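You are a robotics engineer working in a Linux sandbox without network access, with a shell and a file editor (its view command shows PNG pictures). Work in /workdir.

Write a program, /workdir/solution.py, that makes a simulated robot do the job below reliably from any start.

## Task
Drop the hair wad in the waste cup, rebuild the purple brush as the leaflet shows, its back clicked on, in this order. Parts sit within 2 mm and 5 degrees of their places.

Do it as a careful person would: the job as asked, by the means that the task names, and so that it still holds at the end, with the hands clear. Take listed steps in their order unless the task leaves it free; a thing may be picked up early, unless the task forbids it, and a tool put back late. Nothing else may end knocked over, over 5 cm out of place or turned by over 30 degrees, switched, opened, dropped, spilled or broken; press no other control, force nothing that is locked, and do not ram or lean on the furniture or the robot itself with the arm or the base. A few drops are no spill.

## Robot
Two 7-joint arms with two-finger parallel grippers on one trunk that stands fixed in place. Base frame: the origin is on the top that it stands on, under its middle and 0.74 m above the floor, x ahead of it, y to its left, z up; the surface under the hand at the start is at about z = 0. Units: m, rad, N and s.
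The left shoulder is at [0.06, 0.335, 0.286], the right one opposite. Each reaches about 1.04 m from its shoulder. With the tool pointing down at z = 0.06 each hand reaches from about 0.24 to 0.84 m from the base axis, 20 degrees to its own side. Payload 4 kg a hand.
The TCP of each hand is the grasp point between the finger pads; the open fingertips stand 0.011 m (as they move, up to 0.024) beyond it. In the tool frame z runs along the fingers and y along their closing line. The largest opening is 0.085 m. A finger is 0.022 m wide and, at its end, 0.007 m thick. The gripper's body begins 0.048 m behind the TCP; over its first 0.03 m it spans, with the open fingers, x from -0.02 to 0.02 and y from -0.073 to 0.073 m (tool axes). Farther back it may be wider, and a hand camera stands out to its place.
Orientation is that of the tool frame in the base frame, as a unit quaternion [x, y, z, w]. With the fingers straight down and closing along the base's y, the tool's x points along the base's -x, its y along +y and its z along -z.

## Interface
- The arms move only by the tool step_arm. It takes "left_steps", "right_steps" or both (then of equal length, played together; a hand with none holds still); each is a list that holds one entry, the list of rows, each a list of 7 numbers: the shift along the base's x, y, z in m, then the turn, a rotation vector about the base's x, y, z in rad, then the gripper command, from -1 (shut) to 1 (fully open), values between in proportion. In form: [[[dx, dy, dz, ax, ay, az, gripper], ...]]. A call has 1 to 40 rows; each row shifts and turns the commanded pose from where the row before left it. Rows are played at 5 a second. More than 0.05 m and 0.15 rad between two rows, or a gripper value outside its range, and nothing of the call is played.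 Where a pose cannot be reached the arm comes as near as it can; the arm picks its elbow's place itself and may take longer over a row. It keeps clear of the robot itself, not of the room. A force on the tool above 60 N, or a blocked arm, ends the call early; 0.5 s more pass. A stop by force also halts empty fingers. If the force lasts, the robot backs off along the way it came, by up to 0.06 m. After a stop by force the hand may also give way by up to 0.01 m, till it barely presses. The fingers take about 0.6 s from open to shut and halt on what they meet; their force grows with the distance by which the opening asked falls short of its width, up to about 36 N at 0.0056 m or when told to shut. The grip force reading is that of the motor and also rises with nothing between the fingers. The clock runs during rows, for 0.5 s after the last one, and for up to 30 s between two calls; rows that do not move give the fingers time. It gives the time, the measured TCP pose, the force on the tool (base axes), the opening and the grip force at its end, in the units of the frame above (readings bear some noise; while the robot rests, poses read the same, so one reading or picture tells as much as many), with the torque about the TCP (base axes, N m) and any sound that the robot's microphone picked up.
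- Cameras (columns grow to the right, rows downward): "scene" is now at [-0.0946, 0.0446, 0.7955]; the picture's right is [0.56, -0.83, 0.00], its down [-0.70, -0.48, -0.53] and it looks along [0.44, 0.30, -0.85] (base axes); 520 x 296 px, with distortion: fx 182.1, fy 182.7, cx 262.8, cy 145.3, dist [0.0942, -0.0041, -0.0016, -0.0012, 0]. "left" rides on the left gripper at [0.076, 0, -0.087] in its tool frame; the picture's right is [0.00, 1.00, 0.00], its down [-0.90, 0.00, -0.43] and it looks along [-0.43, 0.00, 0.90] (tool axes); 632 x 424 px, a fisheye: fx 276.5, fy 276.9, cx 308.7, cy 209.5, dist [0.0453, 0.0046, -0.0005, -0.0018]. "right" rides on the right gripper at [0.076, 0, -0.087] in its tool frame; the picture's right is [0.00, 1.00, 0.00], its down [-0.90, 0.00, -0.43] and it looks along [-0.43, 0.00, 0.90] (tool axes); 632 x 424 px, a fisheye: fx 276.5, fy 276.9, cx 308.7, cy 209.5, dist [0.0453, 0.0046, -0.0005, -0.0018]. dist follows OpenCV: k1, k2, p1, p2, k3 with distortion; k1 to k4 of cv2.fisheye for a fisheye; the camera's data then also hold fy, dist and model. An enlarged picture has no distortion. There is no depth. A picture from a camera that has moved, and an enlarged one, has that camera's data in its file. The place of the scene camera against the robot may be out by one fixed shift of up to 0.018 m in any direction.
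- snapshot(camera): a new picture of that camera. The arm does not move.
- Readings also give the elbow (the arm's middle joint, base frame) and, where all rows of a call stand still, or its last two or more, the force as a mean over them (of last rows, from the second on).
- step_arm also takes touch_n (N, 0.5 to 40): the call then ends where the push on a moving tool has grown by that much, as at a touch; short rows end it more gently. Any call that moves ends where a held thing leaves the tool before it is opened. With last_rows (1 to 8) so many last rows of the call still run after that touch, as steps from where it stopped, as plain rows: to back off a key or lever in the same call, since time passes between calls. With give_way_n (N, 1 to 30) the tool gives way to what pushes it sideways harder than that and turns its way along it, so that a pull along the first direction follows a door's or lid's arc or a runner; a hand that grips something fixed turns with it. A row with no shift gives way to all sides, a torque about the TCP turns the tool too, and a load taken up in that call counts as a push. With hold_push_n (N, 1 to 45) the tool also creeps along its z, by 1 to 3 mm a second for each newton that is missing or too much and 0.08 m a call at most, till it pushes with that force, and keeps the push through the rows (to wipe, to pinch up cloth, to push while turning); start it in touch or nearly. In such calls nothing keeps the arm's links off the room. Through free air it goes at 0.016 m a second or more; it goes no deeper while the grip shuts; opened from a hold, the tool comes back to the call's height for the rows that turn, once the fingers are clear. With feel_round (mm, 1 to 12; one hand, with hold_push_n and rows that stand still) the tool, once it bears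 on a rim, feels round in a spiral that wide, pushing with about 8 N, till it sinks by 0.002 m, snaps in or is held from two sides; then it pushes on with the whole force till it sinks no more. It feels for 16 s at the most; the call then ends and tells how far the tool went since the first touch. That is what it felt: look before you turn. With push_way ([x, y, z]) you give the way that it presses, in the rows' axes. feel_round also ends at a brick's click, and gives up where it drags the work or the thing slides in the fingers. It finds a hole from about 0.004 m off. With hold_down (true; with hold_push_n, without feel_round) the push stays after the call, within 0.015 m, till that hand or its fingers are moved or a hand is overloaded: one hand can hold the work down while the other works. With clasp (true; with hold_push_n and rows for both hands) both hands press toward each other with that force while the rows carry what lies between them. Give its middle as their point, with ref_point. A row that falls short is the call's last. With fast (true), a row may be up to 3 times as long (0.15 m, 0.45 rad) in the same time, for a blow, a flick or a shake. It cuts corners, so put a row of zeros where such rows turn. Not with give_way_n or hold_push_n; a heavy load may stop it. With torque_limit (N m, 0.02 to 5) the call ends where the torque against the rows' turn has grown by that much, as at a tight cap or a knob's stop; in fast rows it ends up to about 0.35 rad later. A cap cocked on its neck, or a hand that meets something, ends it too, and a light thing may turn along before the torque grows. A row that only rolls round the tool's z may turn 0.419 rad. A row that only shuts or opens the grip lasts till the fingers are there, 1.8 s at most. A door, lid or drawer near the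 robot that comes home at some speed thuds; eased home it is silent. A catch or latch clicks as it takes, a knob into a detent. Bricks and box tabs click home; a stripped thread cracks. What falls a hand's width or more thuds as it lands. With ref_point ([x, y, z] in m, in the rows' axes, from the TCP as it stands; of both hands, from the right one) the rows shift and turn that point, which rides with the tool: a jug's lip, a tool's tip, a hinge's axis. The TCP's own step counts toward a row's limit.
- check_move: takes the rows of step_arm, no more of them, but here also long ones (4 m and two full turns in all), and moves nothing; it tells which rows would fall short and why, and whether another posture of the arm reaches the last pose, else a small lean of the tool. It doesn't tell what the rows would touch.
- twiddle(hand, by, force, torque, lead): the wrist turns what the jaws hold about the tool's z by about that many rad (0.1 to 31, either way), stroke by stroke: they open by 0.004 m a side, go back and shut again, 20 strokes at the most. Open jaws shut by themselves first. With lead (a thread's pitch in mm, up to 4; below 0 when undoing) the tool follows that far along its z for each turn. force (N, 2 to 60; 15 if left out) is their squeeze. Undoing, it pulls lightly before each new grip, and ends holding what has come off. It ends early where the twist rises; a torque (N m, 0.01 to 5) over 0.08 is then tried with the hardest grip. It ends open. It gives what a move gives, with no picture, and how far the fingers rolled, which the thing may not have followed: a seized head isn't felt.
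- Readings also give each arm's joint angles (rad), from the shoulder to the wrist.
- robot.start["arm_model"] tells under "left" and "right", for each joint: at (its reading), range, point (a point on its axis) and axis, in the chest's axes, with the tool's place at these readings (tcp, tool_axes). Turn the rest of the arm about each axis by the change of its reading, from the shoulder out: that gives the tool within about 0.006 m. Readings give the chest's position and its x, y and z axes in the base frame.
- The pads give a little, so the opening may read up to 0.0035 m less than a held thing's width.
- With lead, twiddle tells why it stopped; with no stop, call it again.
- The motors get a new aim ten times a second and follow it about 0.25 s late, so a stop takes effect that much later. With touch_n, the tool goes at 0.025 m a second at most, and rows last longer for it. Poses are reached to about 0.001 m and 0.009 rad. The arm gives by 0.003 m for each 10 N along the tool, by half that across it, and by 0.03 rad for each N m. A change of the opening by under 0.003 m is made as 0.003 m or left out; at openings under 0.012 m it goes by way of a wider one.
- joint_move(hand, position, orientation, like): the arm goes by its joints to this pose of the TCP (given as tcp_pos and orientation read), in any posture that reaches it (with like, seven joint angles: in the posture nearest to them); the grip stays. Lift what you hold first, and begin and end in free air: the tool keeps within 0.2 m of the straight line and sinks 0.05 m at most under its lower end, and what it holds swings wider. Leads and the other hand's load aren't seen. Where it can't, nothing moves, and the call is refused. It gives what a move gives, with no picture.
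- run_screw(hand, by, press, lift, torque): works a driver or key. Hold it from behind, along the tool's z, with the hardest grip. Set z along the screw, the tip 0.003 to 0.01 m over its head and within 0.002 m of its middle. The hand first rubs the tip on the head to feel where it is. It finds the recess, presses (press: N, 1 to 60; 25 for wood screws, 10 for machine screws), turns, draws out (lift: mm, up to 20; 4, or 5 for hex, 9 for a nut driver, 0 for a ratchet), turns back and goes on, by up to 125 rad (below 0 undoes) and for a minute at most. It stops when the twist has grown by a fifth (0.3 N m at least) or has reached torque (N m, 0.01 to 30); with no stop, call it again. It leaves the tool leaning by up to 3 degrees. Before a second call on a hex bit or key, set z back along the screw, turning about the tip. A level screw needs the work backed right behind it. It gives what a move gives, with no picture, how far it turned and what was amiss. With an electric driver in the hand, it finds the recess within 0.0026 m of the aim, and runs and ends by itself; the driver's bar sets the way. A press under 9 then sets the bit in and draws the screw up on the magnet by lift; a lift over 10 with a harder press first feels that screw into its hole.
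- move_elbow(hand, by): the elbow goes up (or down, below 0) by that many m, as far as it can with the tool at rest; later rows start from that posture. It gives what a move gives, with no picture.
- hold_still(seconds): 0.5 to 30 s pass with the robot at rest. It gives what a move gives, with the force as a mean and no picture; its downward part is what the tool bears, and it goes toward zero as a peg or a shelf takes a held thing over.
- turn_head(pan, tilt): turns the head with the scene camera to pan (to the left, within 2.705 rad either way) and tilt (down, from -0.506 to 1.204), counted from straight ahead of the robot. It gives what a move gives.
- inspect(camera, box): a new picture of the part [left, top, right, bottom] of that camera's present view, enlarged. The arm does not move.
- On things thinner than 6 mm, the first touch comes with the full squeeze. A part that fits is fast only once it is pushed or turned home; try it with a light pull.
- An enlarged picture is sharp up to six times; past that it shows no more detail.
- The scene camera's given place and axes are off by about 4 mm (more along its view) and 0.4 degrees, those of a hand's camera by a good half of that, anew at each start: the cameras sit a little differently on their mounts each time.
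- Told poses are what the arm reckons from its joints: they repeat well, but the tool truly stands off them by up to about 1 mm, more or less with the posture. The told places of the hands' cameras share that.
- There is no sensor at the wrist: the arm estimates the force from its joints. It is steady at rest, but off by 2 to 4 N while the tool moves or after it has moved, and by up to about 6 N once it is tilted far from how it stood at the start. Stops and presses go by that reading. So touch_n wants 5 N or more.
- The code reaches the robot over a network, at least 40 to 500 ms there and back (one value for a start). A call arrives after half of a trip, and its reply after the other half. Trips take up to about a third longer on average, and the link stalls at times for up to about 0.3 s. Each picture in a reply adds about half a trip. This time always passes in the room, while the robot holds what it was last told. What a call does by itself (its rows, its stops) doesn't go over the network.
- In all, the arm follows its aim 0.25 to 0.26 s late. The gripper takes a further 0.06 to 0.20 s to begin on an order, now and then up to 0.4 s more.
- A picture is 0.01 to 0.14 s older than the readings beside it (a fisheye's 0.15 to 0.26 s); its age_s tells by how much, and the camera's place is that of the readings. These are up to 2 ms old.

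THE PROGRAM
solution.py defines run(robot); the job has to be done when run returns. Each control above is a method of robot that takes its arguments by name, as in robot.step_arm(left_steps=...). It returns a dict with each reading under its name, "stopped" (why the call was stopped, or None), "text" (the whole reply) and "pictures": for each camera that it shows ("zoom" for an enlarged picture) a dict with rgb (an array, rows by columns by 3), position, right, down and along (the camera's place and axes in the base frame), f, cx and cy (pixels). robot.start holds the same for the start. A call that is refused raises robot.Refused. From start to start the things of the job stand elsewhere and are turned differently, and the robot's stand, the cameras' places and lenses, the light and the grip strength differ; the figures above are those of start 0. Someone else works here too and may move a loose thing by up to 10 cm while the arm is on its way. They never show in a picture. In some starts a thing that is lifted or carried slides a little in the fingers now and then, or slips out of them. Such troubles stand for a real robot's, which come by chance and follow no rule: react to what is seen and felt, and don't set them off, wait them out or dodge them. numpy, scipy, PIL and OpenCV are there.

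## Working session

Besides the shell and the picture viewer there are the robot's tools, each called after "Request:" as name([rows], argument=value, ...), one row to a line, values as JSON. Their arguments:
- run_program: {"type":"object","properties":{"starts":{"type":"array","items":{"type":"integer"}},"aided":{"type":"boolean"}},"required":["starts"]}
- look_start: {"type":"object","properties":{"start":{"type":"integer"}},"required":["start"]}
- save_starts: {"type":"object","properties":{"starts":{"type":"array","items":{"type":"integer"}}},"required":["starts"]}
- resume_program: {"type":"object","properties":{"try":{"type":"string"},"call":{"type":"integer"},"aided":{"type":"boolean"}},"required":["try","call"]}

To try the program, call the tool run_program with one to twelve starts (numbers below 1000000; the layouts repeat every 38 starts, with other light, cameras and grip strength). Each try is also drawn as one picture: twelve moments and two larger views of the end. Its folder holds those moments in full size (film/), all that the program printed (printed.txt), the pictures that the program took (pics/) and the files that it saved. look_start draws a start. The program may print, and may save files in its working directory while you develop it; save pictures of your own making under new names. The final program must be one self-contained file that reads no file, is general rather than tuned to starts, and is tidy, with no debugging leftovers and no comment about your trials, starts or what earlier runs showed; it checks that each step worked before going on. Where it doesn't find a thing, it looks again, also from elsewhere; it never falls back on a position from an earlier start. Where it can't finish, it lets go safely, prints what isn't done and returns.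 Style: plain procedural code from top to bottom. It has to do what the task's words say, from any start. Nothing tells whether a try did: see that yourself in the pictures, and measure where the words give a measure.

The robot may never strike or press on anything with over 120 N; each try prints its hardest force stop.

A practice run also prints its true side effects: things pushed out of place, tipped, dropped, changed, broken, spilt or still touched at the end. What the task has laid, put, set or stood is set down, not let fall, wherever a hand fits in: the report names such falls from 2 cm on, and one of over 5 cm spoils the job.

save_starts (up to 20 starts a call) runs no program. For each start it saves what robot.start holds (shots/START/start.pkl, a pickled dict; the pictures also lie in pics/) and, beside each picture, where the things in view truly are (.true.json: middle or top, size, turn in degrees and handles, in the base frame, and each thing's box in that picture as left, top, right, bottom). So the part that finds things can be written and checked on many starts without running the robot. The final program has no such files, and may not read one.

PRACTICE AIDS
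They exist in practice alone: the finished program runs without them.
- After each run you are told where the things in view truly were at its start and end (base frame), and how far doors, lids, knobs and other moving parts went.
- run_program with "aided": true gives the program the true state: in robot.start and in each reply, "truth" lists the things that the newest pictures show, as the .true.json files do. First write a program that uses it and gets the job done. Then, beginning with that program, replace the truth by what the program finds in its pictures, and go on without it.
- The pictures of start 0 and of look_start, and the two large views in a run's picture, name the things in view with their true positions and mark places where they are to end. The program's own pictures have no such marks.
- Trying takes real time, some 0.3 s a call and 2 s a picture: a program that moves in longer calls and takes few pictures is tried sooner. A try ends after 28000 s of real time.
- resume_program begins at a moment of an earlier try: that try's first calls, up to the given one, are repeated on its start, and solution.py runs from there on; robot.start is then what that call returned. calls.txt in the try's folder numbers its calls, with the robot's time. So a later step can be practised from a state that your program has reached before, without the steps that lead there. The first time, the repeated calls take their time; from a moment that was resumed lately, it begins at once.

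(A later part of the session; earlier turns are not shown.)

```bash
cd /workdir; cat src/c_plan.py
```

```text
# ---------------------------------------------------------------- the table and what is on it

def floor(points):
    """The height of the frame, the board or the table under these points."""
    if "frame" not in SEEN:
        return BOARD_TOP
    x, y, _ = np.moveaxis(within(SEEN["frame"], points), -1, 0)
    return np.select([slab(x, y, 0.049, 0.029), slab(x, y + 0.055, 0.35, 0.12, -0.0445)], [0.04, BOARD_TOP], 0.0)


def holder(index):
    """The pose of the middle of a row that stands in a holder, with x pointing away from the frame."""
    return nudged(SEEN["frame"], np.array([0.0355 - 0.042 * index, -0.107, -0.0125, 0, 0, -np.pi / 2]))


def handle():
    return shifted(SEEN["frame"], SEEN["frame"][1] @ [-0.115, 0.0, 0.003]), (0.066, 0.015, 0.009)


def obstacles(name):
    """Boxes (pose, half sizes) round the fixtures, and round the loose things other than this one."""
    frame = SEEN["frame"]
    boxes = [((at(frame, middle), frame[1]), half) for middle, half in [
        ([0.0, 0.0, -0.09], (1.0, 1.0, 0.05)),                      # the table
        ([-0.0445, -0.055, -0.04], (0.35, 0.12, 0.012)),            # the board
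        ([0.0, 0.0, -0.014], (0.055, 0.034, 0.014)),                # the cradle
        ([-0.13, 0.0, -0.014], (0.016, 0.021, 0.017))]]             # the handle's rest
    boxes += [(shifted(holder(index), -0.0155 * UP), (0.0425, 0.0055, 0.013)) for index in range(10)]
    boxes += [(holder(index), HALF["row"]) for index in STOCK] + [handle()]
    return boxes + [(pose, HALF[other]) for other, pose in SEEN.items() if other in HALF and other != name]


def gap(points, boxes):
    """The least distance of each set of points from boxes; below zero inside one."""
    return np.min([np.max(np.abs(within(pose, points)) - half, axis=-1).min(-1) for pose, half in boxes], axis=0)


def leaflet_gap(points):
    """The least distance of points from the space behind the board where the leaflet's tent stands."""
    x, y, z = np.moveaxis(within(SEEN["frame"], points), -1, 0)
    return np.max([y + 0.205 + 0.364 * z, z - 0.235, -0.375 - x], axis=0).min()


def overlaps(name, pose):
    """Whether a thing at this pose would run into others, and so must lie on top of them."""
    if name not in HALF or "frame" not in SEEN:
        return False
    return gap(at(pose, block(HALF[name], 21) * [0.9, 0.4, 0] + 0.004 * UP), obstacles(name)) < 0


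def block(half, count=9):
    """A grid of points that fills a box."""
    return np.stack(np.meshgrid(*[np.linspace(-1, 1, n) for n in (count, count, 3)]), -1).reshape(-1, 3) * half


# ---------------------------------------------------------------- moving about and looking round

def route(hand, pose, height):
    """The stops on the way to a pose: up to a height, across, and down. A way that passes the
    board's end takes the hand, or its load, over the middle of that end, well clear of the leaflet."""
    stops = [shifted(end, UP * max(0.0, height - end[0][2])) for end in (tcp(hand), pose)]
    if "frame" in SEEN:
        gate, load = at(SEEN["frame"], [-0.43, -0.055, 0.0]), HELD[hand].load if hand in HELD else np.zeros(3)
        if (stops[0][0][1] - gate[1]) * (stops[1][0][1] - gate[1]) < 0:
            passing = min(poses_between(hand, *stops, 0.01), key=lambda stop: abs(stop[0][1] - gate[1]))
            stops.insert(1, shifted(passing, [min(0.0, gate[0] - at(passing, load)[0]), 0.0, 0.0]))
    return stops + [pose]


def has_way(robot, hand, *stops):
    """Whether the robot's own joints and body let a hand go by these stops."""
    poses = path(hand, stops, 0.04)
    rows = rows_along(poses[:-1:len(poses) // 39 + 1] + poses[-1:])
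    return "every row is in reach" in robot.check_move(**steps(hand, rows))["text"]


def travel(robot, hand, pose, height=0.13):
    if not go(robot, hand, *route(hand, pose, height)):
        why = NOW["stopped"]
        go(robot, hand, shifted(tcp(hand), 0.03 * UP))
        raise Setback(why)
    if np.linalg.norm(tcp(hand)[0] - pose[0]) > 0.01:
        raise Setback(f"the {hand} hand fell short")


def rest(robot, hand):
    if np.linalg.norm(tcp(hand)[0] - REST[hand]) > 0.02:
        travel(robot, hand, (REST[hand], leaning(0)), 0.16)


def viewpoint(pose, lean, distance):
    """The left tool's pose that shows a thing clear of the fingers, from as near as arm and leaflet allow."""
    R, shape = pose[1] @ leaning(lean), hand_points(OPENING["left"])
    for far in np.arange(distance, 0.4, 0.01):
        tool = pose[0] - R @ (CAMERA + far * np.array([-0.26, 0.0, 0.966])), R
        if reachable("left", tool) and leaflet_gap(at(tool, shape)) > 0:
            return far, tool
    return np.inf, None


def go_to_view(robot, pose, distance, yaws=(0, 180), leans=(0, 15, -15, 30)):
    """Bring the left camera over a thing, from the best of these sides and with the best of these leans."""
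    rest(robot, "right")
    options = [(*viewpoint((pose[0], pose[1] @ yawed(yaw)), lean, distance), lean) for yaw in yaws for lean in leans]
    for _, tool, _ in sorted(options, key=lambda option: option[0] + 0.0015 * abs(option[2] - leans[0])):
        if tool is not None and has_way(robot, "left", *route("left", tool, 0.13)):
            return travel(robot, "left", tool)
    raise Setback("the left hand can't get a view")


def survey(robot, names, spots=((0.335, 0.47), (0.335, 0.12), (0.4, 0.7), (0.45, -0.1), (0.27, 0.3), (0.45, 0.3))):
    """Look over the table from above, from one spot after another, till these things are seen."""
    for x, y in spots:
        missing = [name for name in names if name not in SEEN]
        if not missing:
            return
        rest(robot, "right")
        travel(robot, "left", (np.array([x, y, 0.27]), leaning(0)))
        picture = look(robot)
        for name in missing:
            pose = search(picture, name, np.array([x, y, 0.0]), 0.3)
            if pose is not None:
                SEEN[name] = pose
    missing = [name for name in names if name not in SEEN]
    if missing:
        raise Setback("not found: " + ", ".join(missing))


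def find(robot, name, distance=0.2):
    """Look at a thing from close by, following it if it is not where it was."""
    survey(robot, [name])
    for _ in range(3):
        before = SEEN[name]
        go_to_view(robot, (before[0], yawed(yaw_of(before[1]))), distance)
        picture = look(robot)
        if name == "cushion" and "back" in SEEN:
            SEEN["back"] = search(picture, "back", before[0], 0.13) or SEEN["back"]
        pose = search(picture, name, before[0], 0.13)
        if pose is None:
            break
        SEEN[name] = pose
        if np.linalg.norm((pose[0] - before[0])[:2]) < 0.025:
            return pose
    del SEEN[name]
    raise Setback(f"lost sight of the {name}")


def find_in_depth(robot, name, distance):
    """As find; where the thing overlaps others, views from both its sides give its height and slope."""
    level = find(robot, name, distance)
    if not overlaps(name, (np.r_[level[0][:2], floor(level[0]) + LOOKS[name][0]], level[1])):
        return level
    eyes, rays, normals = [], [], []
    for yaws in (90, 60, 120), (-90, -60, -120):
        go_to_view(robot, level, distance, yaws, (10, -5))
        picture = look(robot)
        pose = search(picture, name, level[0], 0.06)
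        if pose is None:
            return level
        eyes.append(camera_pose(picture)[0])
        rays.append(pose[0] - eyes[-1])
        normals.append(np.cross(rays[-1], pose[1][:, 0]))
    lengths = np.linalg.lstsq(np.c_[rays[0], -rays[1]], eyes[1] - eyes[0], rcond=None)[0]
    along = unit(np.cross(*normals))
    along *= np.sign(along @ level[1][:, 0])
    across = unit(np.cross(UP, along))
    SEEN[name] = np.mean(eyes + lengths[:, None] * rays, axis=0), np.c_[along, across, np.cross(along, across)]
    return SEEN[name]


def calibrate(robot):
    """Find how the left camera sits on its mount, from views of the frame all round."""
    frame, pictures = SEEN["frame"], []
    for yaw, lean, distance, aside in (180, -10, 0.18, 0.0), (-90, 15, 0.17, -0.085), (-90, 15, 0.17, 0.085), (0, LEAN, 0.15, 0.0):
        tool = viewpoint((at(frame, [aside, 0.0, 0.0]), frame[1] @ yawed(yaw)), lean, distance)[1]
        if tool is not None:
            travel(robot, "left", tool, 0.1)
            pictures.append(look_closely(robot, at(frame, block((0.06, 0.04, 0.0)))))
    pose, mount, share = fit(pictures, "frame", frame, [0.01, 0.01, 0.0003, 0.001, 0.001, 0.05],
                             (0.006, 0.004, 0.002, 0.001, 0.001), np.array([0.003] * 3 + [0.004] * 3))
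    if share < 0.6:
        del SEEN["frame"]
        raise Setback("the views of the frame don't agree")
    SEEN["frame"], MOUNT[:] = pose, mount


def free_spot(robot):
    """A bare place on the table beside the board, long enough for the brush, that both hands reach."""
    beside = at(SEEN["frame"], [-0.5, -0.18, 0.0]) * [1, 1, 0]
    rest(robot, "right")
    travel(robot, "left", (beside + [-0.03, 0.03, 0.27], leaning(0)))
    picture = look(robot)
    for x, y in sorted(product(np.arange(-0.08, 0.1, 0.02), np.arange(-0.12, 0.03, 0.02)), key=np.linalg.norm):
        spot = beside + [x, y, 0.0]
        area = spot + block((0.13, 0.07, 0.0), 30)
        pixels = project(picture, area)[None].astype(np.float32)
        littered = cv2.remap(tint_map(picture, "litter"), pixels, None, cv2.INTER_LINEAR) * in_view(picture, pixels)
        far_end = spot + [0.08, 0.0, 0.05], leaning(0)
        if littered.mean() < 0.004 and not floor(area).any() and reachable("left", far_end):
            return spot
    raise Setback("no free place on the table")


# ---------------------------------------------------------------- taking and putting down

def fingertip(opening):
    """How far the fingertips stand beyond the TCP."""
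    return np.sqrt(0.057 ** 2 - (opening / 2 - 0.0063) ** 2) - 0.033


def hand_points(opening):
    """Points in the tool frame on the fingers, which thicken away from their tips, and on knuckles, camera and wrist."""
    fingers = [[x, side * (opening / 2 + y * (0.007 + 0.45 * back)), fingertip(opening) - back] for x, side, y, back in product(
        np.linspace(-0.011, 0.011, 5), (-1, 1), (0.0, 0.5, 1.0), (0.0, 0.008, 0.018, 0.03, 0.045))]
    knuckles = product((-0.02, 0.02), np.linspace(-1, 1, 5) * (0.056 + 0.2 * opening), [-0.055])
    return np.array([*fingers, *knuckles, *product([0.1], (-0.02, 0.02), [-0.085]),
                     *product((-0.04, 0.04), (-0.04, 0.04), (-0.1, -0.2))])


def gripping(pose, point, lean, width):
    """The tool's pose with its fingertips, shut on this width, at a point of a thing."""
    R = pose[1] @ leaning(lean)
    return at(pose, point) - R[:, 2] * fingertip(width), R


def best_grasp(robot, name, grasps):
    """The best of these grasps that is in reach and leaves room for the hand, or None."""
    grasps = [grasp for grasp in grasps if all(reachable(grasp.hand, backed(grasp.tool, back)) for back in (0.0, 0.04))]
    shapes = {grasp.opening: hand_points(grasp.opening) for grasp in grasps}
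    boxes, ranked = obstacles(name), []
    for grasp in grasps:
        points = at(grasp.tool, shapes[grasp.opening] - np.array([0.0, 0.008, 0.02, 0.035])[:, None, None] * UP)
        room = np.min(gap(points, boxes) + [grasp.slack, 0, 0, 0])
        misses = sum(np.abs(at(grasp.tool, 0.04 * np.eye(3)) - at(tool, 0.04 * np.eye(3))).max() < 0.015 for tool in MISSED)
        if room > 0.001:
            crowding = 500 * max(0.0, 0.008 - room) + 200 * max(0.0, -leaflet_gap(points))
            ranked.append(grasp._replace(cost=grasp.cost + crowding + 1.5 * misses))
    for _ in range(min(len(ranked), 40)):
        best = min(ranked, key=lambda grasp: grasp.cost)
        if has_way(robot, best.hand, *route(best.hand, backed(best.tool, 0.04), 0.13), best.tool):
            return best
        ranked = [grasp._replace(cost=grasp.cost + np.allclose(grasp.tool[1], best.tool[1]))
                  for grasp in ranked if grasp is not best]
    return None


def holds(hand):
    return HELD[hand].widths[0] < NOW[hand + "_gripper_width"] < HELD[hand].widths[1]


def let_go(robot, hand, opening):
    HELD.pop(hand, None)
    grip(robot, hand, opening)
    go(robot, hand, backed(tcp(hand), 0.045), step=0.015)


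def close_on(robot, grasp):
    """Come down along the fingers and grip."""
    hand, tool = grasp.hand, grasp.tool
    grip(robot, hand, grasp.opening)
    nearby = np.linalg.norm((tool[0] - tcp(hand)[0])[:2]) < 0.025 and np.allclose(tool[1], tcp(hand)[1], atol=0.3)
    travel(robot, hand, backed(tool, 0.04), 0.0 if nearby else 0.13)
    go(robot, hand, tool, step=0.005, touch_n=7)
    if within(tool, tcp(hand)[0])[2] > -max(0.004, grasp.slack):
        HELD[hand] = grasp
        grip(robot, hand, 0.0)
        if holds(hand):
            return
    MISSED.append(tool)
    let_go(robot, hand, grasp.opening)
    raise Setback(f"the {hand} hand missed its grip")


def take(robot, name, pose, grasps):
    """Grip a thing with the best of these grasps; gives the hand, and the thing's pose in its tool frame."""
    grasp = best_grasp(robot, name, grasps)
    if grasp is None:
        raise Setback(f"no room to grip the {name}")
    close_on(robot, grasp._replace(load=within(grasp.tool, pose[0])))
    return grasp.hand, relative(tcp(grasp.hand), pose)


def lift(robot, hand, name, pose):
    """Lift a gripped thing, drawing it out first where it lies under the handle."""
    (bar, half), points = handle(), at(pose, block(HALF[name], 21))
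    low = points[points[:, 2] < bar[0][2] - half[2]]
    if len(low) and gap(low * [1, 1, 0] + bar[0] * UP, [(bar, half)]) < 0.003:
        nearest = at(bar, [np.clip(within(bar, pose[0])[0], -half[0], half[0]), 0, 0])
        raised = shifted(tcp(hand), 0.002 * UP)
        go(robot, hand, raised, shifted(raised, 0.025 * unit((pose[0] - nearest) * [1, 1, 0])), step=0.005, touch_n=8)
    go(robot, hand, shifted(tcp(hand), 0.03 * UP), step=0.01)


def carry(robot, hand, name, pose, height):
    """Travel with a thing in the hand; it counts as unseen from here on."""
    SEEN.pop(name, None)
    if holds(hand):
        travel(robot, hand, pose, height)
    if not holds(hand):
        raise Setback(f"the {name} slipped out")


def set_down(robot, hand, tool):
    """Lower what is held to about a tool pose, till it touches, and let go."""
    if go(robot, hand, shifted(tool, 0.012 * UP), step=0.005, touch_n=8):
        go(robot, hand, shifted(tool, -0.012 * UP), step=0.002, touch_n=6)
    let_go(robot, hand, HELD[hand].opening)


def put_back(robot):
    """Set down whatever the hands still hold where they took it."""
    for hand, grasp in list(HELD.items()):
        if grip(robot, hand, 0.0) > grasp.widths[0] / 2:
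            go(robot, hand, *route(hand, shifted(grasp.tool, 0.04 * UP), 0.11))
            set_down(robot, hand, grasp.tool)
        HELD.pop(hand, None)
```

```bash
cd /workdir; cat src/b2_comb.py src/d_wad.py src/e_parts.py
```

```text
def grid(along, down):
    """Points in the plane of a row, from its middle."""
    return np.array([[x, 0.0, z] for x in along for z in down])


def stripe_maps(picture, near, known):
    """A picture with maps of its fine relief and of its stripes, these as complex numbers with twice the
    angle across them. The stripes of known things, given as (corners, direction), are left out."""
    millimetre = 0.001 * picture["f"] / np.linalg.norm(near - picture["position"])
    light = np.log(picture["rgb"].min(2) + 8.0)
    fine, coarse, broad = [gaussian_filter(light, size * millimetre) for size in (0.3, 0.8, 2.5)]
    slope = (np.gradient(fine - coarse, axis=1) + 1j * np.gradient(fine - coarse, axis=0)) * millimetre
    stripes = gaussian_filter(slope ** 2 / (np.abs(slope) ** 2 + 0.0006), millimetre)
    for corners, direction in known:
        if within(camera_pose(picture), corners)[:, 2].min() > 0.05:
            area = cv2.fillConvexPoly(np.zeros(light.shape), cv2.convexHull(np.int32(project(picture, corners))), 1)
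            u, v = project(picture, corners.mean(0) + 0.001 * direction) - project(picture, corners.mean(0))
            stripes[(area > 0) & (np.abs(np.angle(stripes / (v - 1j * u) ** 2)) < 0.8)] = 0
    return dict(picture, relief=np.tanh(6 * (fine - broad)), stripes=stripes)


def mean_at(picture, name, poses, points):
    """For each of many poses, the mean of a picture's map over some of its points."""
    pixels = project(picture, poses[0][:, None] + points @ poses[1].transpose(0, 2, 1))
    return map_coordinates(picture[name], [pixels[..., 1], pixels[..., 0]], order=1).mean(1)


def rate_stripes(picture, poses):
    """How well a picture's stripes agree with the pins, and with the spine, of rows at many poses."""
    def agreement(points, axis):
        across = (project(picture, poses[0] + 0.001 * poses[1][:, :, axis]) - project(picture, poses[0])) @ [1j, -1]
        return (mean_at(picture, "stripes", poses, points) * np.exp(-2j * np.angle(across))).real

    pins = agreement(grid(np.linspace(-0.036, 0.036, 8), (-0.0125, -0.0015, 0.0095)), 2)
    beyond = agreement(np.r_[grid((-0.042, 0.042), (-0.005, 0.005)), grid(np.linspace(-0.03, 0.03, 4), [-0.0185])], 2)
    return pins - 0.3 * np.maximum(beyond, 0), agreement(grid(np.linspace(-0.038, 0.038, 8), [0.015]), 0)


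def rate_relief(picture, poses):
    """How much lighter a picture is on the pins, and on the spine, of rows at many poses than beside them."""
    places, heights = np.arange(-10, 11) * 0.0037, (-0.0135, -0.0025, 0.0085)
    pins, gaps, beyond, spine = [mean_at(picture, "relief", poses, points) for points in (
        grid(places, heights), grid(places[1:] - 0.00185, heights),
        np.r_[grid(places, [-0.017]), grid((-0.0407, 0.0407), (-0.01, -0.005, 0.0, 0.005))],
        grid(np.linspace(-0.04, 0.04, 12), [0.014]))]
    return (pins - gaps) / 2 - 0.3 * np.maximum(beyond, 0), spine


def evolve(pictures, rate, poses, spread, rounds):
    """Improve many poses of a row by trial: the best are copied with ever smaller random changes.
    Gives the poses, the best one first, and how well its pins show."""
    random = np.random.default_rng(0)
    for shrink in 0.85 ** np.arange(rounds):
        rays = poses[0] - np.array([[picture["position"]] for picture in pictures])
        facing = np.abs(np.sum(poses[1][:, :, 1] * rays, 2)) / np.linalg.norm(rays, axis=2)
        pins, spine = np.moveaxis([rate(picture, poses) for picture in pictures], 1, 0)
        best = np.argsort(-np.sum(facing * pins + 0.3 * spine, 0) / np.sum(facing + 0.3, 0))[np.arange(2000) % 100]
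        change = random.normal(size=(2000, 6)) * spread * shrink * (random.random((2000, 6)) < 0.5)
        change[:100] = 0
        poses = poses[0][best] + (poses[1][best] @ change[:, :3, None])[..., 0], poses[1][best] @ turn(change[:, 3:])
    return poses, np.average(pins[:, best[0]], weights=facing[:, best[0]])


def loose_row(pictures, near, known):
    """The pose of the middle of a pin row that lies any way round within 8 cm of a point, or None."""
    guesses = np.random.default_rng(0).uniform(-1, 1, (20000, 6)) * [0.08, 0.08, 0.025, np.pi, 0.3, np.pi]
    for _ in range(3):
        maps = [stripe_maps(picture, near, known) for picture in pictures]
        poses = near + guesses[:, :3], Rotation.from_euler("ZYX", guesses[:, 3:]).as_matrix()
        poses, _ = evolve(maps, rate_stripes, poses, [0.012, 0.008, 0.008, 0.5, 0.2, 0.2], 16)
        poses, contrast = evolve(maps, rate_relief, poses, [0.003, 0.001, 0.001, 0.06, 0.03, 0.03], 12)
        pose = poses[0][0], poses[1][0]
        if contrast > 0.12:
            return pose
        known = known + [(at(pose, block((0.045, 0.003, 0.019), 2)), pose[1][:, 2])]
    return None


# ---------------------------------------------------------------- the hair wad

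def neck_grasp(hand, brush, offset, lean, opening, flipped):
    """A grasp on the yellow brush's handle, some way along it from the neck."""
    point = at(brush, NECK + [offset, 0.0, 0.00016 * abs(lean) - 0.009])
    tool = gripping((point, reversed_(brush)[1] if flipped else brush[1]), np.zeros(3), lean, 0.02)
    return Grasp(40 * abs(offset) + abs(lean) / 15 + 30 * (0.05 - opening) + flipped, hand, tool, opening, GRIPS["brush"])


def move_brush(robot, brush, goal, home):
    """Carry the yellow brush by its handle to a pose. Notes where it was first taken from as its home."""
    ways = product(np.arange(-8, 3) * 0.01, (0, 15, -15), (0.05, 0.036), (False, True))
    _, held = take(robot, "brush", brush, [neck_grasp("left", brush, *way) for way in ways])
    home[:] = home or [brush]
    there = carrying(held, goal)
    lift(robot, "left", "brush", brush)
    carry(robot, "left", "brush", shifted(there, 0.03 * UP), 0.095)
    set_down(robot, "left", there)
    SEEN["brush"] = goal


def wad_on(robot, brush):
    return match(look(robot), "wad", at(brush, WAD_ON_BRUSH), 0.025, [yaw_of(brush[1])], 0.002)[0] > LOOKS["wad"][1]


def pull_wad(robot, brush):
    """The right hand holds the brush down while the left lifts the wad off it."""
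    travel(robot, "left", (at(brush, [0.12, 0.02, 0.15]), leaning(0)))
    close_on(robot, neck_grasp("right", brush, 0.0, 25, 0.05, True))
    try:
        tool = gripping(brush, WAD_ON_BRUSH * [1, 1, 0] + 0.014 * UP, 0, 0.049)
        close_on(robot, Grasp(0, "left", tool, 0.085, GRIPS["wad"]))
        go(robot, "left", shifted(tool, 0.05 * UP), step=0.005)
    finally:
        let_go(robot, "right", 0.05)
        rest(robot, "right")


def take_loose_wad(robot):
    wad = find_in_depth(robot, "wad", 0.22)
    take(robot, "wad", wad, [
        Grasp(abs(lean) / 15 + 50 * abs(offset), "left", gripping(end, [offset, 0, -0.009], lean, 0.049), opening, GRIPS["wad"], 0.006)
        for end, lean, offset, opening in product((wad, reversed_(wad)), (0, 15, -15, 30, -30), (0.0, 0.02, -0.02), (0.08, 0.065))])
    lift(robot, "left", "wad", wad)


def wad_in_cup(robot):
    cup = find(robot, "cup")
    picture = look(robot)
    pixels = project(picture, cup[0] - 0.03 * UP + block((0.025, 0.025, 0.0), 20))[None].astype(np.float32)
    return cv2.remap(tint_map(picture, "blue"), pixels, None, cv2.INTER_LINEAR).mean() < 0.6


def drop_wad(robot):
    carry(robot, "left", "wad", shifted(tcp("left"), 0.01 * UP), 0.0)
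    cup = find(robot, "cup", 0.22)
    tool = np.r_[cup[0][:2], floor(cup[0]) + 0.078], tcp("left")[1]
    carry(robot, "left", "wad", shifted(tool, 0.03 * UP), 0.12)
    go(robot, "left", tool, step=0.005, touch_n=6)
    let_go(robot, "left", 0.065)


def bin_wad(robot, home):
    """One go at getting the wad, from wherever it is, into the cup."""
    brush = find_in_depth(robot, "brush", 0.26)
    parked = home and floor(brush[0]) == 0 and abs(yaw_of(brush[1])) < 20 and tilt_of(brush[1]) == 0
    if not parked and wad_on(robot, brush):
        spot = free_spot(robot)
        brush = find_in_depth(robot, "brush", 0.26)
        move_brush(robot, brush, (spot + UP * LOOKS["brush"][0], np.eye(3)), home)
        brush, parked = find(robot, "brush", 0.26), True
    if parked and wad_on(robot, brush):
        pull_wad(robot, brush)
        drop_wad(robot)
    elif not wad_in_cup(robot):
        take_loose_wad(robot)
        drop_wad(robot)
    if not wad_in_cup(robot):
        raise Setback("the wad is not in the cup")


def return_brush(robot, home):
    for moved in (False, True) if home else ():
        brush = find_in_depth(robot, "brush", 0.26)
        if np.linalg.norm((brush[0] - home[0][0])[:2]) < 0.02 and brush[1][:, 0] @ home[0][1][:, 0] > 0.97:
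            return
        if moved:
            raise Setback("the yellow brush is not back in its place")
        move_brush(robot, brush, home[0], home)


# ---------------------------------------------------------------- the cushion and the back

def measure(robot, name, guess, doubt, rounds=1):
    """A thing's full pose from one enlarged picture, or None where its edges don't fit."""
    picture = look_closely(robot, at(guess, block((0.06, 0.04, 0.008))))
    if "left" in HELD:
        picture["squeezed"] = NOW["left_gripper_width"]
    for _ in range(rounds):
        guess, _, share = fit([picture], name, guess, doubt)
    return guess if share > 0.55 else None


def lying(robot, name):
    """The pose of a part that lies about, maybe tilted over an edge."""
    pose = measure(robot, name, find(robot, name, 0.17), [0.01, 0.01, 0.02, 0.3, 0.3, 0.1], 2)
    if pose is None:
        raise Setback(f"the {name} is not clear to see")
    underside = at(pose, block(HALF[name]) * [0.9, 0.8, 0] - UP * HALF[name][2])
    hover = np.min(underside[:, 2] - floor(underside))
    SEEN[name] = shifted(pose, -hover * UP) if abs(hover) < 0.004 else pose
    return SEEN[name]


def part_grasps(name, pose, hands, leans, offsets, margins):
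    height, width = {"cushion": 0.0035, "back": -0.001}[name], 2 * HALF[name][1]
    return [Grasp(abs(lean) / 20 + 50 * abs(offset) + 100 * (0.016 - margin), hand,
                  gripping(end, [offset, 0, height + 0.00015 * max(0, abs(lean) - LEAN)], lean, width), width + margin, GRIPS[name])
            for hand, end, lean, offset, margin in product(hands, (pose, reversed_(pose)), leans, offsets, margins)]


def lay_out(robot, name):
    """Lay a part level on the free table, lengthwise as the frame lies, with whichever hand gets at it."""
    spot = free_spot(robot) + UP * HALF[name][2], SEEN["frame"][1]
    pose = lying(robot, name)
    rest(robot, "left")
    grasps = part_grasps(name, pose, ("left", "right"), np.arange(-4, 3) * 12, np.arange(-3, 4) * 0.012, (0.016, 0.008))
    hand, held = take(robot, name, pose, grasps)
    there = max((carrying(held, end) for end in (spot, reversed_(spot))), key=lambda tool: reachable(hand, tool))
    lift(robot, hand, name, pose)
    carry(robot, hand, name, shifted(there, 0.03 * UP), 0.1)
    set_down(robot, hand, there)
    SEEN[name] = spot


def take_part(robot, name):
    """Get a part into the left hand, held as it is to be put in; gives its pose in the tool frame."""
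    for _ in range(2):
        pose = lying(robot, name)
        grasp = best_grasp(robot, name, part_grasps(name, pose, ["left"], [LEAN], [0.0], [0.016]))
        if grasp is not None and tilt_of(pose[1]) < 5:
            close_on(robot, grasp)
            pose = pose if pose[1][:, 0] @ grasp.tool[1][:, 0] > 0 else reversed_(pose)
            held = relative(tcp("left"), pose)
            lift(robot, "left", name, pose)
            return held
        lay_out(robot, name)
    raise Setback(f"the {name} does not lie so that the left hand can take it")


def in_hand(held):
    """The pose of a thing that has this pose in the left tool's frame."""
    return at(tcp("left"), held[0]), tcp("left")[1] @ held[1]


def in_reach(tool):
    """A pose of the left tool, raised as far as its wrist needs."""
    while reach("left", tool) < NEAREST + 0.004:
        tool = shifted(tool, 0.005 * UP)
    return tool


def steady(robot, tool):
    """Bring the left tool to a pose as exactly as the arm allows."""
    for _ in range(5):
        go(robot, "left", tool, step=0.01)
        ends = [[-0.04, 0, 0.045], [0.04, 0, 0.045]]
        if np.abs(at(tcp("left"), ends) - at(tool, ends))[:, :2].max() < 0.0006:
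            return


def sink(robot, name, tool, rise, slack):
    """Lower what the left hand holds from a height straight to a tool pose; where it is caught more
    than a slack short of that, try again a little to either side. Tells whether it got there."""
    for x, y in (0, 0), (0, 0), (0, 0.7), (0, -0.7), (1.2, 0), (-1.2, 0), (0, 1.2), (0, -1.2):
        aside = shifted(tool, SEEN["frame"][1] @ [x / 1000, y / 1000, 0])
        steady(robot, shifted(aside, rise * UP))
        go(robot, "left", aside, step=0.002, touch_n=7)
        if not holds("left"):
            raise Setback(f"the {name} slipped out")
        if tcp("left")[0][2] - tool[0][2] < slack:
            return True
    return False


def put_in(robot, name, held, seat):
    """Bring the part in the left hand to its seat on the frame and let go."""
    aside = in_reach(carrying(held, shifted(seat, SEEN["frame"][1] @ [0.0, 0.088, 0.04])))
    for _ in range(2):
        carry(robot, "left", name, aside, 0.105)
        pose = measure(robot, name, in_hand(held), [0.003, 0.001, 0.002, 0.02, 0.05, 0.02])
        held = held if pose is None else relative(tcp("left"), pose)
        tool = carrying(held, seat)
        go(robot, "left", in_reach(shifted(tool, 0.03 * UP)))
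        if sink(robot, name, shifted(tool, -0.001 * UP), 0.011, 0.003 if name == "cushion" else 0.006):
            SEEN[name] = seat
            return let_go(robot, "left", 2 * HALF[name][1] + 0.012)
    raise Setback(f"the {name} does not go into its place")


def look_at_frame(robot):
    """An enlarged picture of the frame, between the open fingers."""
    grip(robot, "left", 0.085)
    travel(robot, "left", in_reach(gripping(SEEN["frame"], [0.02, 0.0, 0.04], LEAN, 0.05)), 0.0)
    return look_closely(robot, at(SEEN["frame"], block((0.06, 0.04, 0.008))))


def press(robot, point, force):
    """Press straight down on a point with the edge of the shut fingertips."""
    grip(robot, "left", 0.0)
    tool = gripping((point, SEEN["frame"][1]), [-0.0108, 0.0, 0.0023], LEAN, 0.0)
    travel(robot, "left", shifted(tool, 0.015 * UP), 0.0)
    go(robot, "left", shifted(tool, -0.014 * UP), step=0.001, touch_n=force)
    go(robot, "left", shifted(tool, 0.02 * UP), step=0.01)


def cushion_sits(robot):
    """Whether the cushion sits level in the frame; notes its exact place."""
    seat, picture, corners = SEEN["frame"], look_at_frame(robot), block(HALF["cushion"], 2)
    pose, _, share = fit([picture], "cushion", seat, [0.003, 0.003, 0.003, 0.05, 0.05, 0.03], (0.004, 0.002, 0.001))
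    SEEN["cushion"] = fit([picture], "cushion", seat, [0.002, 0.002, 0.0002, 0.001, 0.001, 0.02], (0.002, 0.001))[0]
    return share > 0.55 and np.abs(at(pose, corners) - at(seat, corners)).max() < 0.002


def fit_cushion(robot):
    put_in(robot, "cushion", take_part(robot, "cushion"), SEEN["frame"])
    if not cushion_sits(robot):
        press(robot, at(SEEN["frame"], [0.0, 0.0, 0.008]), 12)
        if not cushion_sits(robot):
            del SEEN["cushion"]
            raise Setback("the cushion does not sit in the frame")


def fit_back(robot):
    seat = shifted(SEEN["frame"], HALF["back"][2] * UP)
    held = take_part(robot, "back")
    SOUNDS.clear()
    put_in(robot, "back", held, seat)
    for x in 0.0, 0.03, -0.03:
        press(robot, at(seat, [x, 0.0, HALF["back"][2]]), 35)
        if any("snap" in sound or "click" in sound for sound in SOUNDS):
            return
    if np.linalg.norm(lying(robot, "back")[0] - seat[0]) > 0.002:
        raise Setback("the back did not click on")
```

```bash
cd /workdir; cat src/f_rows.py src/g_main.py; echo ------; cat src/dev.py src/xdrop.py src/xa.py src/xb.py; cat tools/ld.py; cat tools/t14.py
```

```text
# ---------------------------------------------------------------- the pin rows

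def slot(index):
    """The pose of the middle of a row that sits in a slot; the first slot is the nearest to the robot."""
    return shifted(SEEN["cushion"], SEEN["cushion"][1] @ [0.0, 0.0043 * (4.5 - index), -0.0075])


def slot_cover(robot):
    """For each slot how much of its length shows grey. Seen from the side, a row that stands too high
    shows its pins there, and so covers it only in part."""
    grip(robot, "left", 0.012)
    travel(robot, "left", in_reach(gripping(SEEN["frame"], [-0.02, 0.07, 0.05], LEAN, 0.0)), 0.11)
    picture = look_closely(robot, at(SEEN["frame"], block((0.06, 0.04, 0.008))))
    grey = greyness(sampled(picture, slot(0), np.linspace(-0.037, 0.037, 149), -0.0043 * np.arange(10)))
    return np.mean(grey > 0.5, axis=0)


def take_spine(robot, row):
    """Grip a row by its spine, as it is to be put in; gives its pose in the tool frame."""
    tool = gripping(row, [0.0, 0.0, 0.0105], LEAN, 0.004)
    close_on(robot, Grasp(0, "left", tool, 0.02, GRIPS["row"]))
    reached = within(row, tcp("left")[0] + row[0] - tool[0]) * [1, 0, 1]
    return relative(shifted(tool, row[1] @ reached), row)


def take_row(robot, index):
    """Take the row out of a holder; gives its pose in the tool frame."""
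    STOCK.discard(index)
    TRAIL[:] = holder(index)[0]
    grip(robot, "left", 0.02)
    travel(robot, "left", in_reach(gripping(holder(index), [0.005, 0.0, 0.045], LEAN, 0.004)), 0.09)
    row = spine_at(look(robot), holder(index))
    if row is None:
        raise Setback("a pin row is not in its holder")
    held = take_spine(robot, row)
    go(robot, "left", shifted(carrying(held, row), 0.025 * UP), step=0.01)
    return held


def find_row(robot):
    """The pose of a row that has fallen: looked for where it last was, then all along the board."""
    known = [(at(holder(index), block((0.041, 0.002, 0.009), 2) + 0.0065 * UP), UP) for index in STOCK]
    known.append((at(SEEN["frame"], block((0.049, 0.029, 0.004), 2) + 0.004 * UP), SEEN["frame"][1][:, 0]))
    places = [at(SEEN["frame"], [x, y, 0.0]) for x, y in product(np.arange(0.05, -0.55, -0.11), (0.0, -0.12))]
    grip(robot, "left", 0.085)
    for place in sorted([TRAIL.copy(), *places], key=lambda place: np.linalg.norm(place - TRAIL)):
        near, pictures = np.r_[place[:2], 0.025], []
        for yaw in -120, 0, 120:
            go_to_view(robot, (near, yawed(yaw)), 0.2, (0, 20, -20), (15, 0, -15))
            pictures.append(look_closely(robot, near + block((0.07, 0.07, 0.0))))
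        row = loose_row(pictures, near, known)
        if row is not None:
            TRAIL[:] = row[0]
            return row
    raise Setback("not found: a pin row")


def row_grasps(row):
    """Ways for the left hand to grip a fallen row: by its ends, by its faces, or across spine and pins."""
    lengths, grasps = np.arange(-3, 4) * 0.012, []
    kinds = [(0, 2.0, 0.076, 0.085, (0.068, 0.084), grid([0.0], (-0.012, -0.004))),
             (0, 4.0, 0.082, 0.085, (0.068, 0.084), grid([0.0], (0.004, 0.012))),
             (1, 0.0, 0.003, 0.016, (0.0006, 0.0055), grid(lengths, (-0.012, 0.013))),
             (2, 0.0, 0.031, 0.041, (0.022, 0.035), grid(lengths, [0.0]))]
    for kind, lean, side in product(kinds, product(np.arange(-3, 4) * 0.26, repeat=2), (-1, 1)):
        axis, cost, width, opening, widths, points = kind
        along = -turn([*lean, 0])[:, 2]
        skew = row[1][:, axis] @ along
        if abs(skew) < 0.45:
            closing = side * unit(row[1][:, axis] - skew * along)
            R = np.c_[np.cross(closing, along), closing, along]
            beyond = along * (abs(skew) * width / 2 + 0.005 - fingertip(width))
            grasps += [Grasp(cost + 12 * skew ** 2 + 2 * np.linalg.norm(lean) + 25 * abs(point[0]), "left",
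                             (at(row, point) + beyond, R), opening, widths, 0.0075) for point in points]
    return grasps


def lying_flat(held, spot):
    """The left tool's pose that lays a held row on the table at a spot, as flat as may be, its spine to the left."""
    options = []
    for lean, yaw in product((0.0, -0.25, -0.5, 0.25, 0.5), range(0, 360, 10)):
        R = turn([lean, 0, 0]) @ leaning(0) @ yawed(yaw)
        points = np.r_[at(held, block(HALF["row"], 2)), hand_points(NOW["left_gripper_width"])] @ R.T
        tool = np.r_[(spot - R @ held[0])[:2], -points[:, 2].min()], R
        if reachable("left", tool):
            options.append((0.4 * abs(lean) - (R @ held[1])[1, 2], tool))
    return min(options, key=lambda option: option[0])[1]


def hand_over(robot, row):
    """The right hand lifts a flat row by one end and offers its spine to the left hand."""
    spot = row[0] * [1, 1, 0]
    plate = spot + 0.001 * UP, yawed(np.degrees(np.arctan2(-row[1][0, 2], row[1][1, 2])))
    flat, offered = nudged(plate, np.array([0, 0, 0, -np.pi / 2, 0, 0])), (spot + 0.1 * UP, turn([-np.pi / 4, 0, 0]))
    travel(robot, "left", backed(gripping(offered, np.zeros(3), LEAN, 0.004), 0.2))
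    close_on(robot, Grasp(0, "right", gripping(plate, [-0.034, 0.0, -0.004], 0, 0.031), 0.045, (0.027, 0.035), 0.006))
    holding = relative(tcp("right"), flat)
    carry(robot, "right", "row", carrying(holding, offered), 0.07)
    held = take_spine(robot, offered)
    HELD["left"] = HELD["left"]._replace(tool=lying_flat(held, spot))
    let_go(robot, "right", 0.045)
    rest(robot, "right")
    return held


def fetch_row(robot, index):
    """Get a fallen row into the left hand, held as it is to be put in; gives its pose in the tool frame."""
    spot = free_spot(robot)
    for _ in range(3):
        row = find_row(robot)
        if np.linalg.norm(row[0] - holder(index)[0]) < 0.005 and tilt_of(row[1]) < 15:
            return take_row(robot, index)
        if np.linalg.norm(row[0] - spot) < 0.06 and abs(row[1][2, 1]) > 0.98 and row[1][1, 2] > 0.5:
            return hand_over(robot, row)
        _, held = take(robot, "row", row, row_grasps(row))
        there = lying_flat(held, spot)
        lift(robot, "left", "row", row)
        carry(robot, "left", "row", shifted(there, 0.03 * UP), 0.115)
        set_down(robot, "left", there)
    raise Setback("a fallen pin row does not lie so that the hands can take it")


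def measure_row(robot, held):
    """The pose of the held row in the tool frame, as the camera shows it."""
    picture = look_closely(robot, at(in_hand(held), [[0.05, 0.0, -0.0155], [-0.055, 0.0, 0.0155]]))
    pose, scores = fit_ends(picture, in_hand(held))
    return relative(tcp("left"), pose) if np.all(scores > [0.4, 0.15, 0.25]) else held


def put_row(robot, held, seat):
    """Thread the held row's pins into a slot and let it slide home."""
    for _ in range(2):
        carry(robot, "left", "row", carrying(held, shifted(seat, seat[1] @ [0.0, -0.0018, 0.04])), 0.105)
        held = measure_row(robot, held)
        if sink(robot, "row", shifted(carrying(held, seat), 0.01 * UP), 0.021, 0.005):
            return let_go(robot, "left", 0.012)
    raise Setback("a pin row does not go into its slot")


def fit_row(robot, index, cover):
    """Bring the row of a holder, from wherever it is by now, into the first empty slot."""
    if index not in STOCK:
        cover[:] = slot_cover(robot)
    if np.sum(cover > 0.8) <= index:
        seat = slot(np.argmin(cover > 0.8))
        put_row(robot, take_row(robot, index) if index in STOCK else fetch_row(robot, index), seat)
        cover[:] = slot_cover(robot)
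        if np.sum(cover > 0.8) <= index:
            press(robot, at(seat, 0.0155 * UP), 12)
            raise Setback("a pin row did not slide home")


# ---------------------------------------------------------------- the job

def get_ready(robot):
    unfold(robot, "right", (REST["right"], leaning(0)))
    unfold(robot, "left", (np.array([0.335, 0.47, 0.25]), leaning(0)))
    survey(robot, ["frame", "brush", "cup", "cushion", "back"])
    calibrate(robot)


def persist(robot, step, *arguments):
    """Try a step up to eight times; tells whether it worked."""
    MISSED.clear()
    for _ in range(8):
        try:
            step(robot, *arguments)
            return True
        except (Setback, robot.Refused) as setback:
            print(f"{step.__name__}: {setback}")
            put_back(robot)
    return False


def clear_hands(robot):
    rest(robot, "right")
    rest(robot, "left")


def run(robot):
    NOW.update(robot.start)
    home, cover = [], np.zeros(10)
    job = [("finding the things", get_ready),
           ("dropping the hair wad in the cup", bin_wad, home),
           ("putting the yellow brush back", return_brush, home),
           ("fitting the cushion", fit_cushion),
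           *[(f"fitting pin row {index + 1}", fit_row, index, cover) for index in range(10)],
           ("clicking the back on", fit_back)]
    while job and persist(robot, *job[0][1:]):
        job.pop(0)
    persist(robot, clear_hands)
    print("Not done: " + ", ".join(step[0] for step in job) if job else "Done.")
------

# ======== dev hooks
import json, sys, time, pickle
def _f(p): return None if p is None else '[%.1f %.1f %.1f] y%.1f t%.1f'%(*(p[0]*1000),yaw_of(p[1]),tilt_of(p[1]))
TRUE={}; WALL={}; PICS=[]
def T(name):
    key={'cushion':'cushion','back':'brush back','brush':'hairbrush','wad':'wad','cup':'cup','frame':'handle','row':'pin row'}[name]
    return [([round(1000*c) for c in t.get('centre',[])],t.get('yaw'),t.get('tilt')) for k,v in TRUE.items() if key in k for t in v]
def near_row(p): return min(T('row'),key=lambda t:np.linalg.norm(np.array(t[0])-1000*p)) if T('row') else None
def odd_rows(): return [t for t in T('row') if t[2]>3 or abs(t[0][2]-27)>1 and abs(t[0][2]-32)>1]
class Spy:
    def __init__(s,r): s.r=r; s.start=r.start; s.Refused=r.Refused; s.n=0
    def __getattr__(s,k):
        f=getattr(s.r,k)
        def g(**a):
            t0=time.time(); r=f(**a); s.n+=1; WALL[k]=WALL.get(k,0)+time.time()-t0
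            if r.get('pictures'):
                d={}
                for t in r.get('truth',[]): d.setdefault(t['name'],[]).append(t)
                for n,v in d.items():
                    if n!="pin row" and n in TRUE and "centre" in v[0] and "centre" in TRUE[n][0] and np.abs(np.array(v[0]["centre"])-TRUE[n][0]["centre"]).max()>0.0015: log("   moved #%d"%s.n,n,TRUE[n][0]['centre'],v[0]['centre'],v[0].get('yaw'),v[0].get('tilt'))
                TRUE.update(d)
            if r.get('heard'): log('  #%d heard'%s.n,r['heard'])
            if r.get('stopped'): log('  #%d stop'%s.n,r['stopped'][:60],r['left_tcp_pos'],r['left_gripper_width'],r['right_tcp_pos'][2])
            if k=='check_move':
                if 'every row' not in r['text']: log('  #%d check'%s.n,r['text'][:200].replace('\n',' | '))
                return r
            for l in r['text'].split('\n'):
                if 'short' in l.lower() or 'leant' in l.lower(): log('  #%d !!'%s.n,l[:150])
            return r
        return g
LOG=open('log.txt','w')
def log(*a): LOG.write(' '.join(str(x) for x in a)+'\n'); LOG.flush()
def wrap(name,show):
    f=globals()[name]
    def g(*a,**k):
        try: r=f(*a,**k)
        except Setback as e:
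            log('#%d SETBACK in'%SPY.n,name,e); raise
        t=show(a,r)
        if t is not None: log('#%d t%.0f'%(SPY.n,NOW['clock']),name,t)
        return r
    g.__name__=name
    globals()[name]=g
LAST=[0]
def _m(a,r):
    LAST[0]=r[0]
wrap('match',_m)
def _keep(a,r):
    pickle.dump(dict({k:v for k,v in r.items() if k!='maps'},mount=MOUNT.copy(),truth=dict(TRUE),seen=dict(SEEN),stock=set(STOCK),tool=tcp('left'),width=NOW['left_gripper_width'],rgb=cv2.imencode('.png',r['rgb'])[1]),open('p%03d.pkl'%SPY.n,'wb'))
wrap('look',_keep); wrap('look_closely',_keep)
wrap('search',lambda a,r:'%s %s s%.2f T%s'%(a[1],_f(r),LAST[0],T(a[1])[:1] if a[1]!='row' else ''))
wrap('fit',lambda a,r:'%s %s share %.2f %s T%s'%(a[1],_f(r[0]),r[2],np.round(r[1]*1000,1) if len(a[0])>1 else 'guess '+_f(a[2]),T(a[1])[:1]))
def _e(a,r):
    c=r[0][0]
    return 'd%s r%s s%s c%s t%.1f T%s'%(np.round(within(a[1],r[0][0])*1000,1),np.round(np.degrees(turn_between(a[1][1],r[0][1])@a[1][1]),1),np.round(r[1],2),np.round(c*1000,1),tilt_of(r[0][1]),near_row(c))
wrap('fit_ends',_e)
wrap('close_on',lambda a,r:'%s %s w%s cost %.1f'%(a[1].hand,_f(tcp(a[1].hand)),NOW[a[1].hand+'_gripper_width'],a[1].cost))
wrap('best_grasp',lambda a,r:'%s of %d: %s'%(a[1],len(a[2]),r and (r.hand,round(r.cost,1),_f(r.tool),r.opening)))
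wrap('loose_row',lambda a,r:'%s near %s T%s'%(r and (np.round(r[0]*1000,1),'x',np.round(r[1][:,0],2),'z',np.round(r[1][:,2],2)),np.round(a[1],3),odd_rows()))
wrap('find_in_depth',lambda a,r:'%s %s T%s'%(a[1],_f(r),T(a[1])[:1]))
wrap('hand_over',lambda a,r:'ok')
wrap('set_down',lambda a,r:'%s %s'%(a[1],_f(a[2])))
wrap('free_spot',lambda a,r:np.round(r,3))
wrap('wad_on',lambda a,r:'%s %.2f'%(r,LAST[0]))
wrap('wad_in_cup',lambda a,r:'%s T%s'%(r,T('wad')))
wrap('lying',lambda a,r:_f(r))
wrap('spine_at',lambda a,r:'%s T%s'%(_f(r),near_row(a[1][0])))
wrap('slot_cover',lambda a,r:' '.join('%.0f'%(100*x) for x in r)+' '+str(odd_rows()))
for _n in 'get_ready bin_wad return_brush fit_cushion fit_row fit_back put_back lay_out sink cushion_sits'.split(): wrap(_n,lambda a,r:str(r))
_run=run
def run(robot):
    global SPY
    SPY=Spy(robot)
    try: _run(SPY)
    finally: log('wall',{k:round(v) for k,v in WALL.items()},'cpu',round(time.process_time())); pickle.dump((SEEN,MOUNT,STOCK),open('state.pkl','wb'))

# ======== dev: injected drops
PLAN={}; COUNT={}
_carry=carry
def carry(robot,hand,name,pose,height):
    far=np.linalg.norm((pose[0]-tcp(hand)[0])[:2])>0.08
    COUNT[name]=COUNT.get(name,0)+far
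    t=PLAN.get((name,COUNT[name])) if far else None
    if t is None: return _carry(robot,hand,name,pose,height)
    inject(robot,hand,name,rows_along(path(hand,route(hand,pose,height),0.04)),t)
def inject(robot,hand,name,rows,t):
    SEEN.pop(name,None)
    n=int(t*len(rows)); rows=(rows+[np.zeros(6)]*3)[:n+3]; w=min(1.0,2*(NOW[hand+'_gripper_width']+0.025)/0.085-1)
    NOW.update(robot.step_arm(**{hand+'_steps':[[[float(v) for v in r]+[-1.0 if i<n else w] for i,r in enumerate(rows[-40:])]]}))
    TRAIL[:]=tcp(hand)[0]
    log('#%d t0 INJECT'%SPY.n,name,round(t,2),_f(tcp(hand)))
    raise Setback('injected drop')
_travel=travel
def travel(robot,hand,pose,height=0.13):
    if hand in HELD and HELD[hand].widths==GRIPS['wad'] and np.linalg.norm((pose[0]-tcp(hand)[0])[:2])>0.15:
        COUNT['w']=COUNT.get('w',0)+1
        if ('w',COUNT['w']) in PLAN: inject(robot,hand,'wad',rows_along(path(hand,route(hand,pose,height),0.04)),PLAN['w',COUNT['w']])
    return _travel(robot,hand,pose,height)
def seed(robot): return np.random.default_rng(int(robot.start['pictures']['left']['rgb'].sum()))
def run(robot):
    NOW.update(robot.start); home=[]; r=seed(robot)
    PLAN['w',1]=r.uniform(0.1,0.95)
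    k=r.integers(1,3); PLAN['brush',k]=r.uniform(0.05,0.9)
    log(PLAN)
    ok=persist(robot,get_ready) and persist(robot,bin_wad,home) and persist(robot,return_brush,home)
    persist(robot,clear_hands); print('ok',ok)
def run(robot):
    NOW.update(robot.start); cover=np.zeros(10); r=seed(robot)
    PLAN['cushion',1]=r.uniform(0.1,0.95)
    PLAN['back',1]=r.uniform(0.1,0.95)
    log(PLAN)
    ok=persist(robot,get_ready) and persist(robot,fit_cushion)
    for index in range(3):
        if not ok: break
        PLAN['row',COUNT.get('row',0)+1]=r.uniform(0.2,1.0)
        ok=persist(robot,fit_row,index,cover)
    ok2='cushion' in SEEN and persist(robot,fit_back)
    persist(robot,clear_hands); print('ok',ok,ok2)
import sys, json, glob, pickle, os
import numpy as np, cv2
def load(path, hand=None):
    p=json.load(open(path[:-4]+'.json')); p={k:(np.array(v) if isinstance(v,list) else v) for k,v in p.items()}
    p['rgb']=cv2.imread(path)[...,::-1].copy(); p['hand']=hand or ('right' if 'right' in os.path.basename(path) else 'left')
    return p
def code(*files):
    g={}
    for f in files: exec(compile(open('/workdir/src/'+f).read(),f,'exec'),g)
    return g
def bright(rgb,g=0.65): return (255*(rgb/255.)**g).astype(np.uint8)[...,::-1].copy()
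def tile(ims,cols,name='/workdir/view/a.png',w=None):
    if w: ims=[cv2.resize(i,(w,int(i.shape[0]*w/i.shape[1])),interpolation=cv2.INTER_AREA) for i in ims]
    H=max(i.shape[0] for i in ims); W=max(i.shape[1] for i in ims)
    ims=[np.pad(i if i.ndim==3 else np.dstack([i]*3),((0,H-i.shape[0]),(0,W-i.shape[1]),(0,0))) for i in ims]
    while len(ims)%cols: ims.append(ims[0]*0)
    cv2.imwrite(name,np.vstack([np.hstack(ims[i:i+cols]) for i in range(0,len(ims),cols)]))
def pk(path):
    p=pickle.load(open(path,'rb'))
    if p['rgb'].ndim<3: p['rgb']=cv2.imdecode(p['rgb'],1)
    return p
def tr(p,key): return [(np.array(t['centre']),t.get('yaw'),t.get('tilt')) for k,v in p['truth'].items() if key in k for t in v if 'centre' in t]
def logged(pattern,word):
    for f in sorted(glob.glob(pattern+'/log.txt')):
        for l in open(f):
            w=l.split()
            if len(w)>2 and w[2]==word: yield os.path.dirname(f),int(w[0][1:]),l.strip()
import sys; sys.path.insert(0,'/workdir/tools')
from ld import *
globals().update(code('a_base.py','b_see.py','b2_comb.py','c_plan.py'))
out=[];ims=[]
for d,n,l in logged('runs/02[2-9]*','wad_in_cup'):
    p=pk(f'{d}/p{n:03d}.pkl'); cup=p['seen']['cup']; w=tr(p,'wad')[0][0]
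    inside=np.linalg.norm(w[:2]-cup[0][:2])<0.04 and w[2]<0.08
    x,y=np.mgrid[-40:41:2,-40:41:2]*0.001; m=np.hypot(x,y)<0.04
    px=project(p,cup[0]+np.stack([x,y,0*x],-1)).astype(np.float32)
    hair=cv2.remap(tint_map(p,'hair'),px,None,1)[m].mean(); c=np.log(colours(dict(p,rgb=cv2.GaussianBlur(p['rgb'],(0,0),1)),px)+4)[m]
    rb=c[:,0]-c[:,2]
    out.append((inside,round(float(hair),2),round(float(np.mean(rb>0.1)),2),round(float(np.mean(rb>0)),2),np.round(np.percentile(rb,[10,50,90]),2).tolist(),d[5:],n))
seen=set()
for o in sorted(out):
    if (o[0],o[5]) not in seen: print(*o); seen.add((o[0],o[5]))
```

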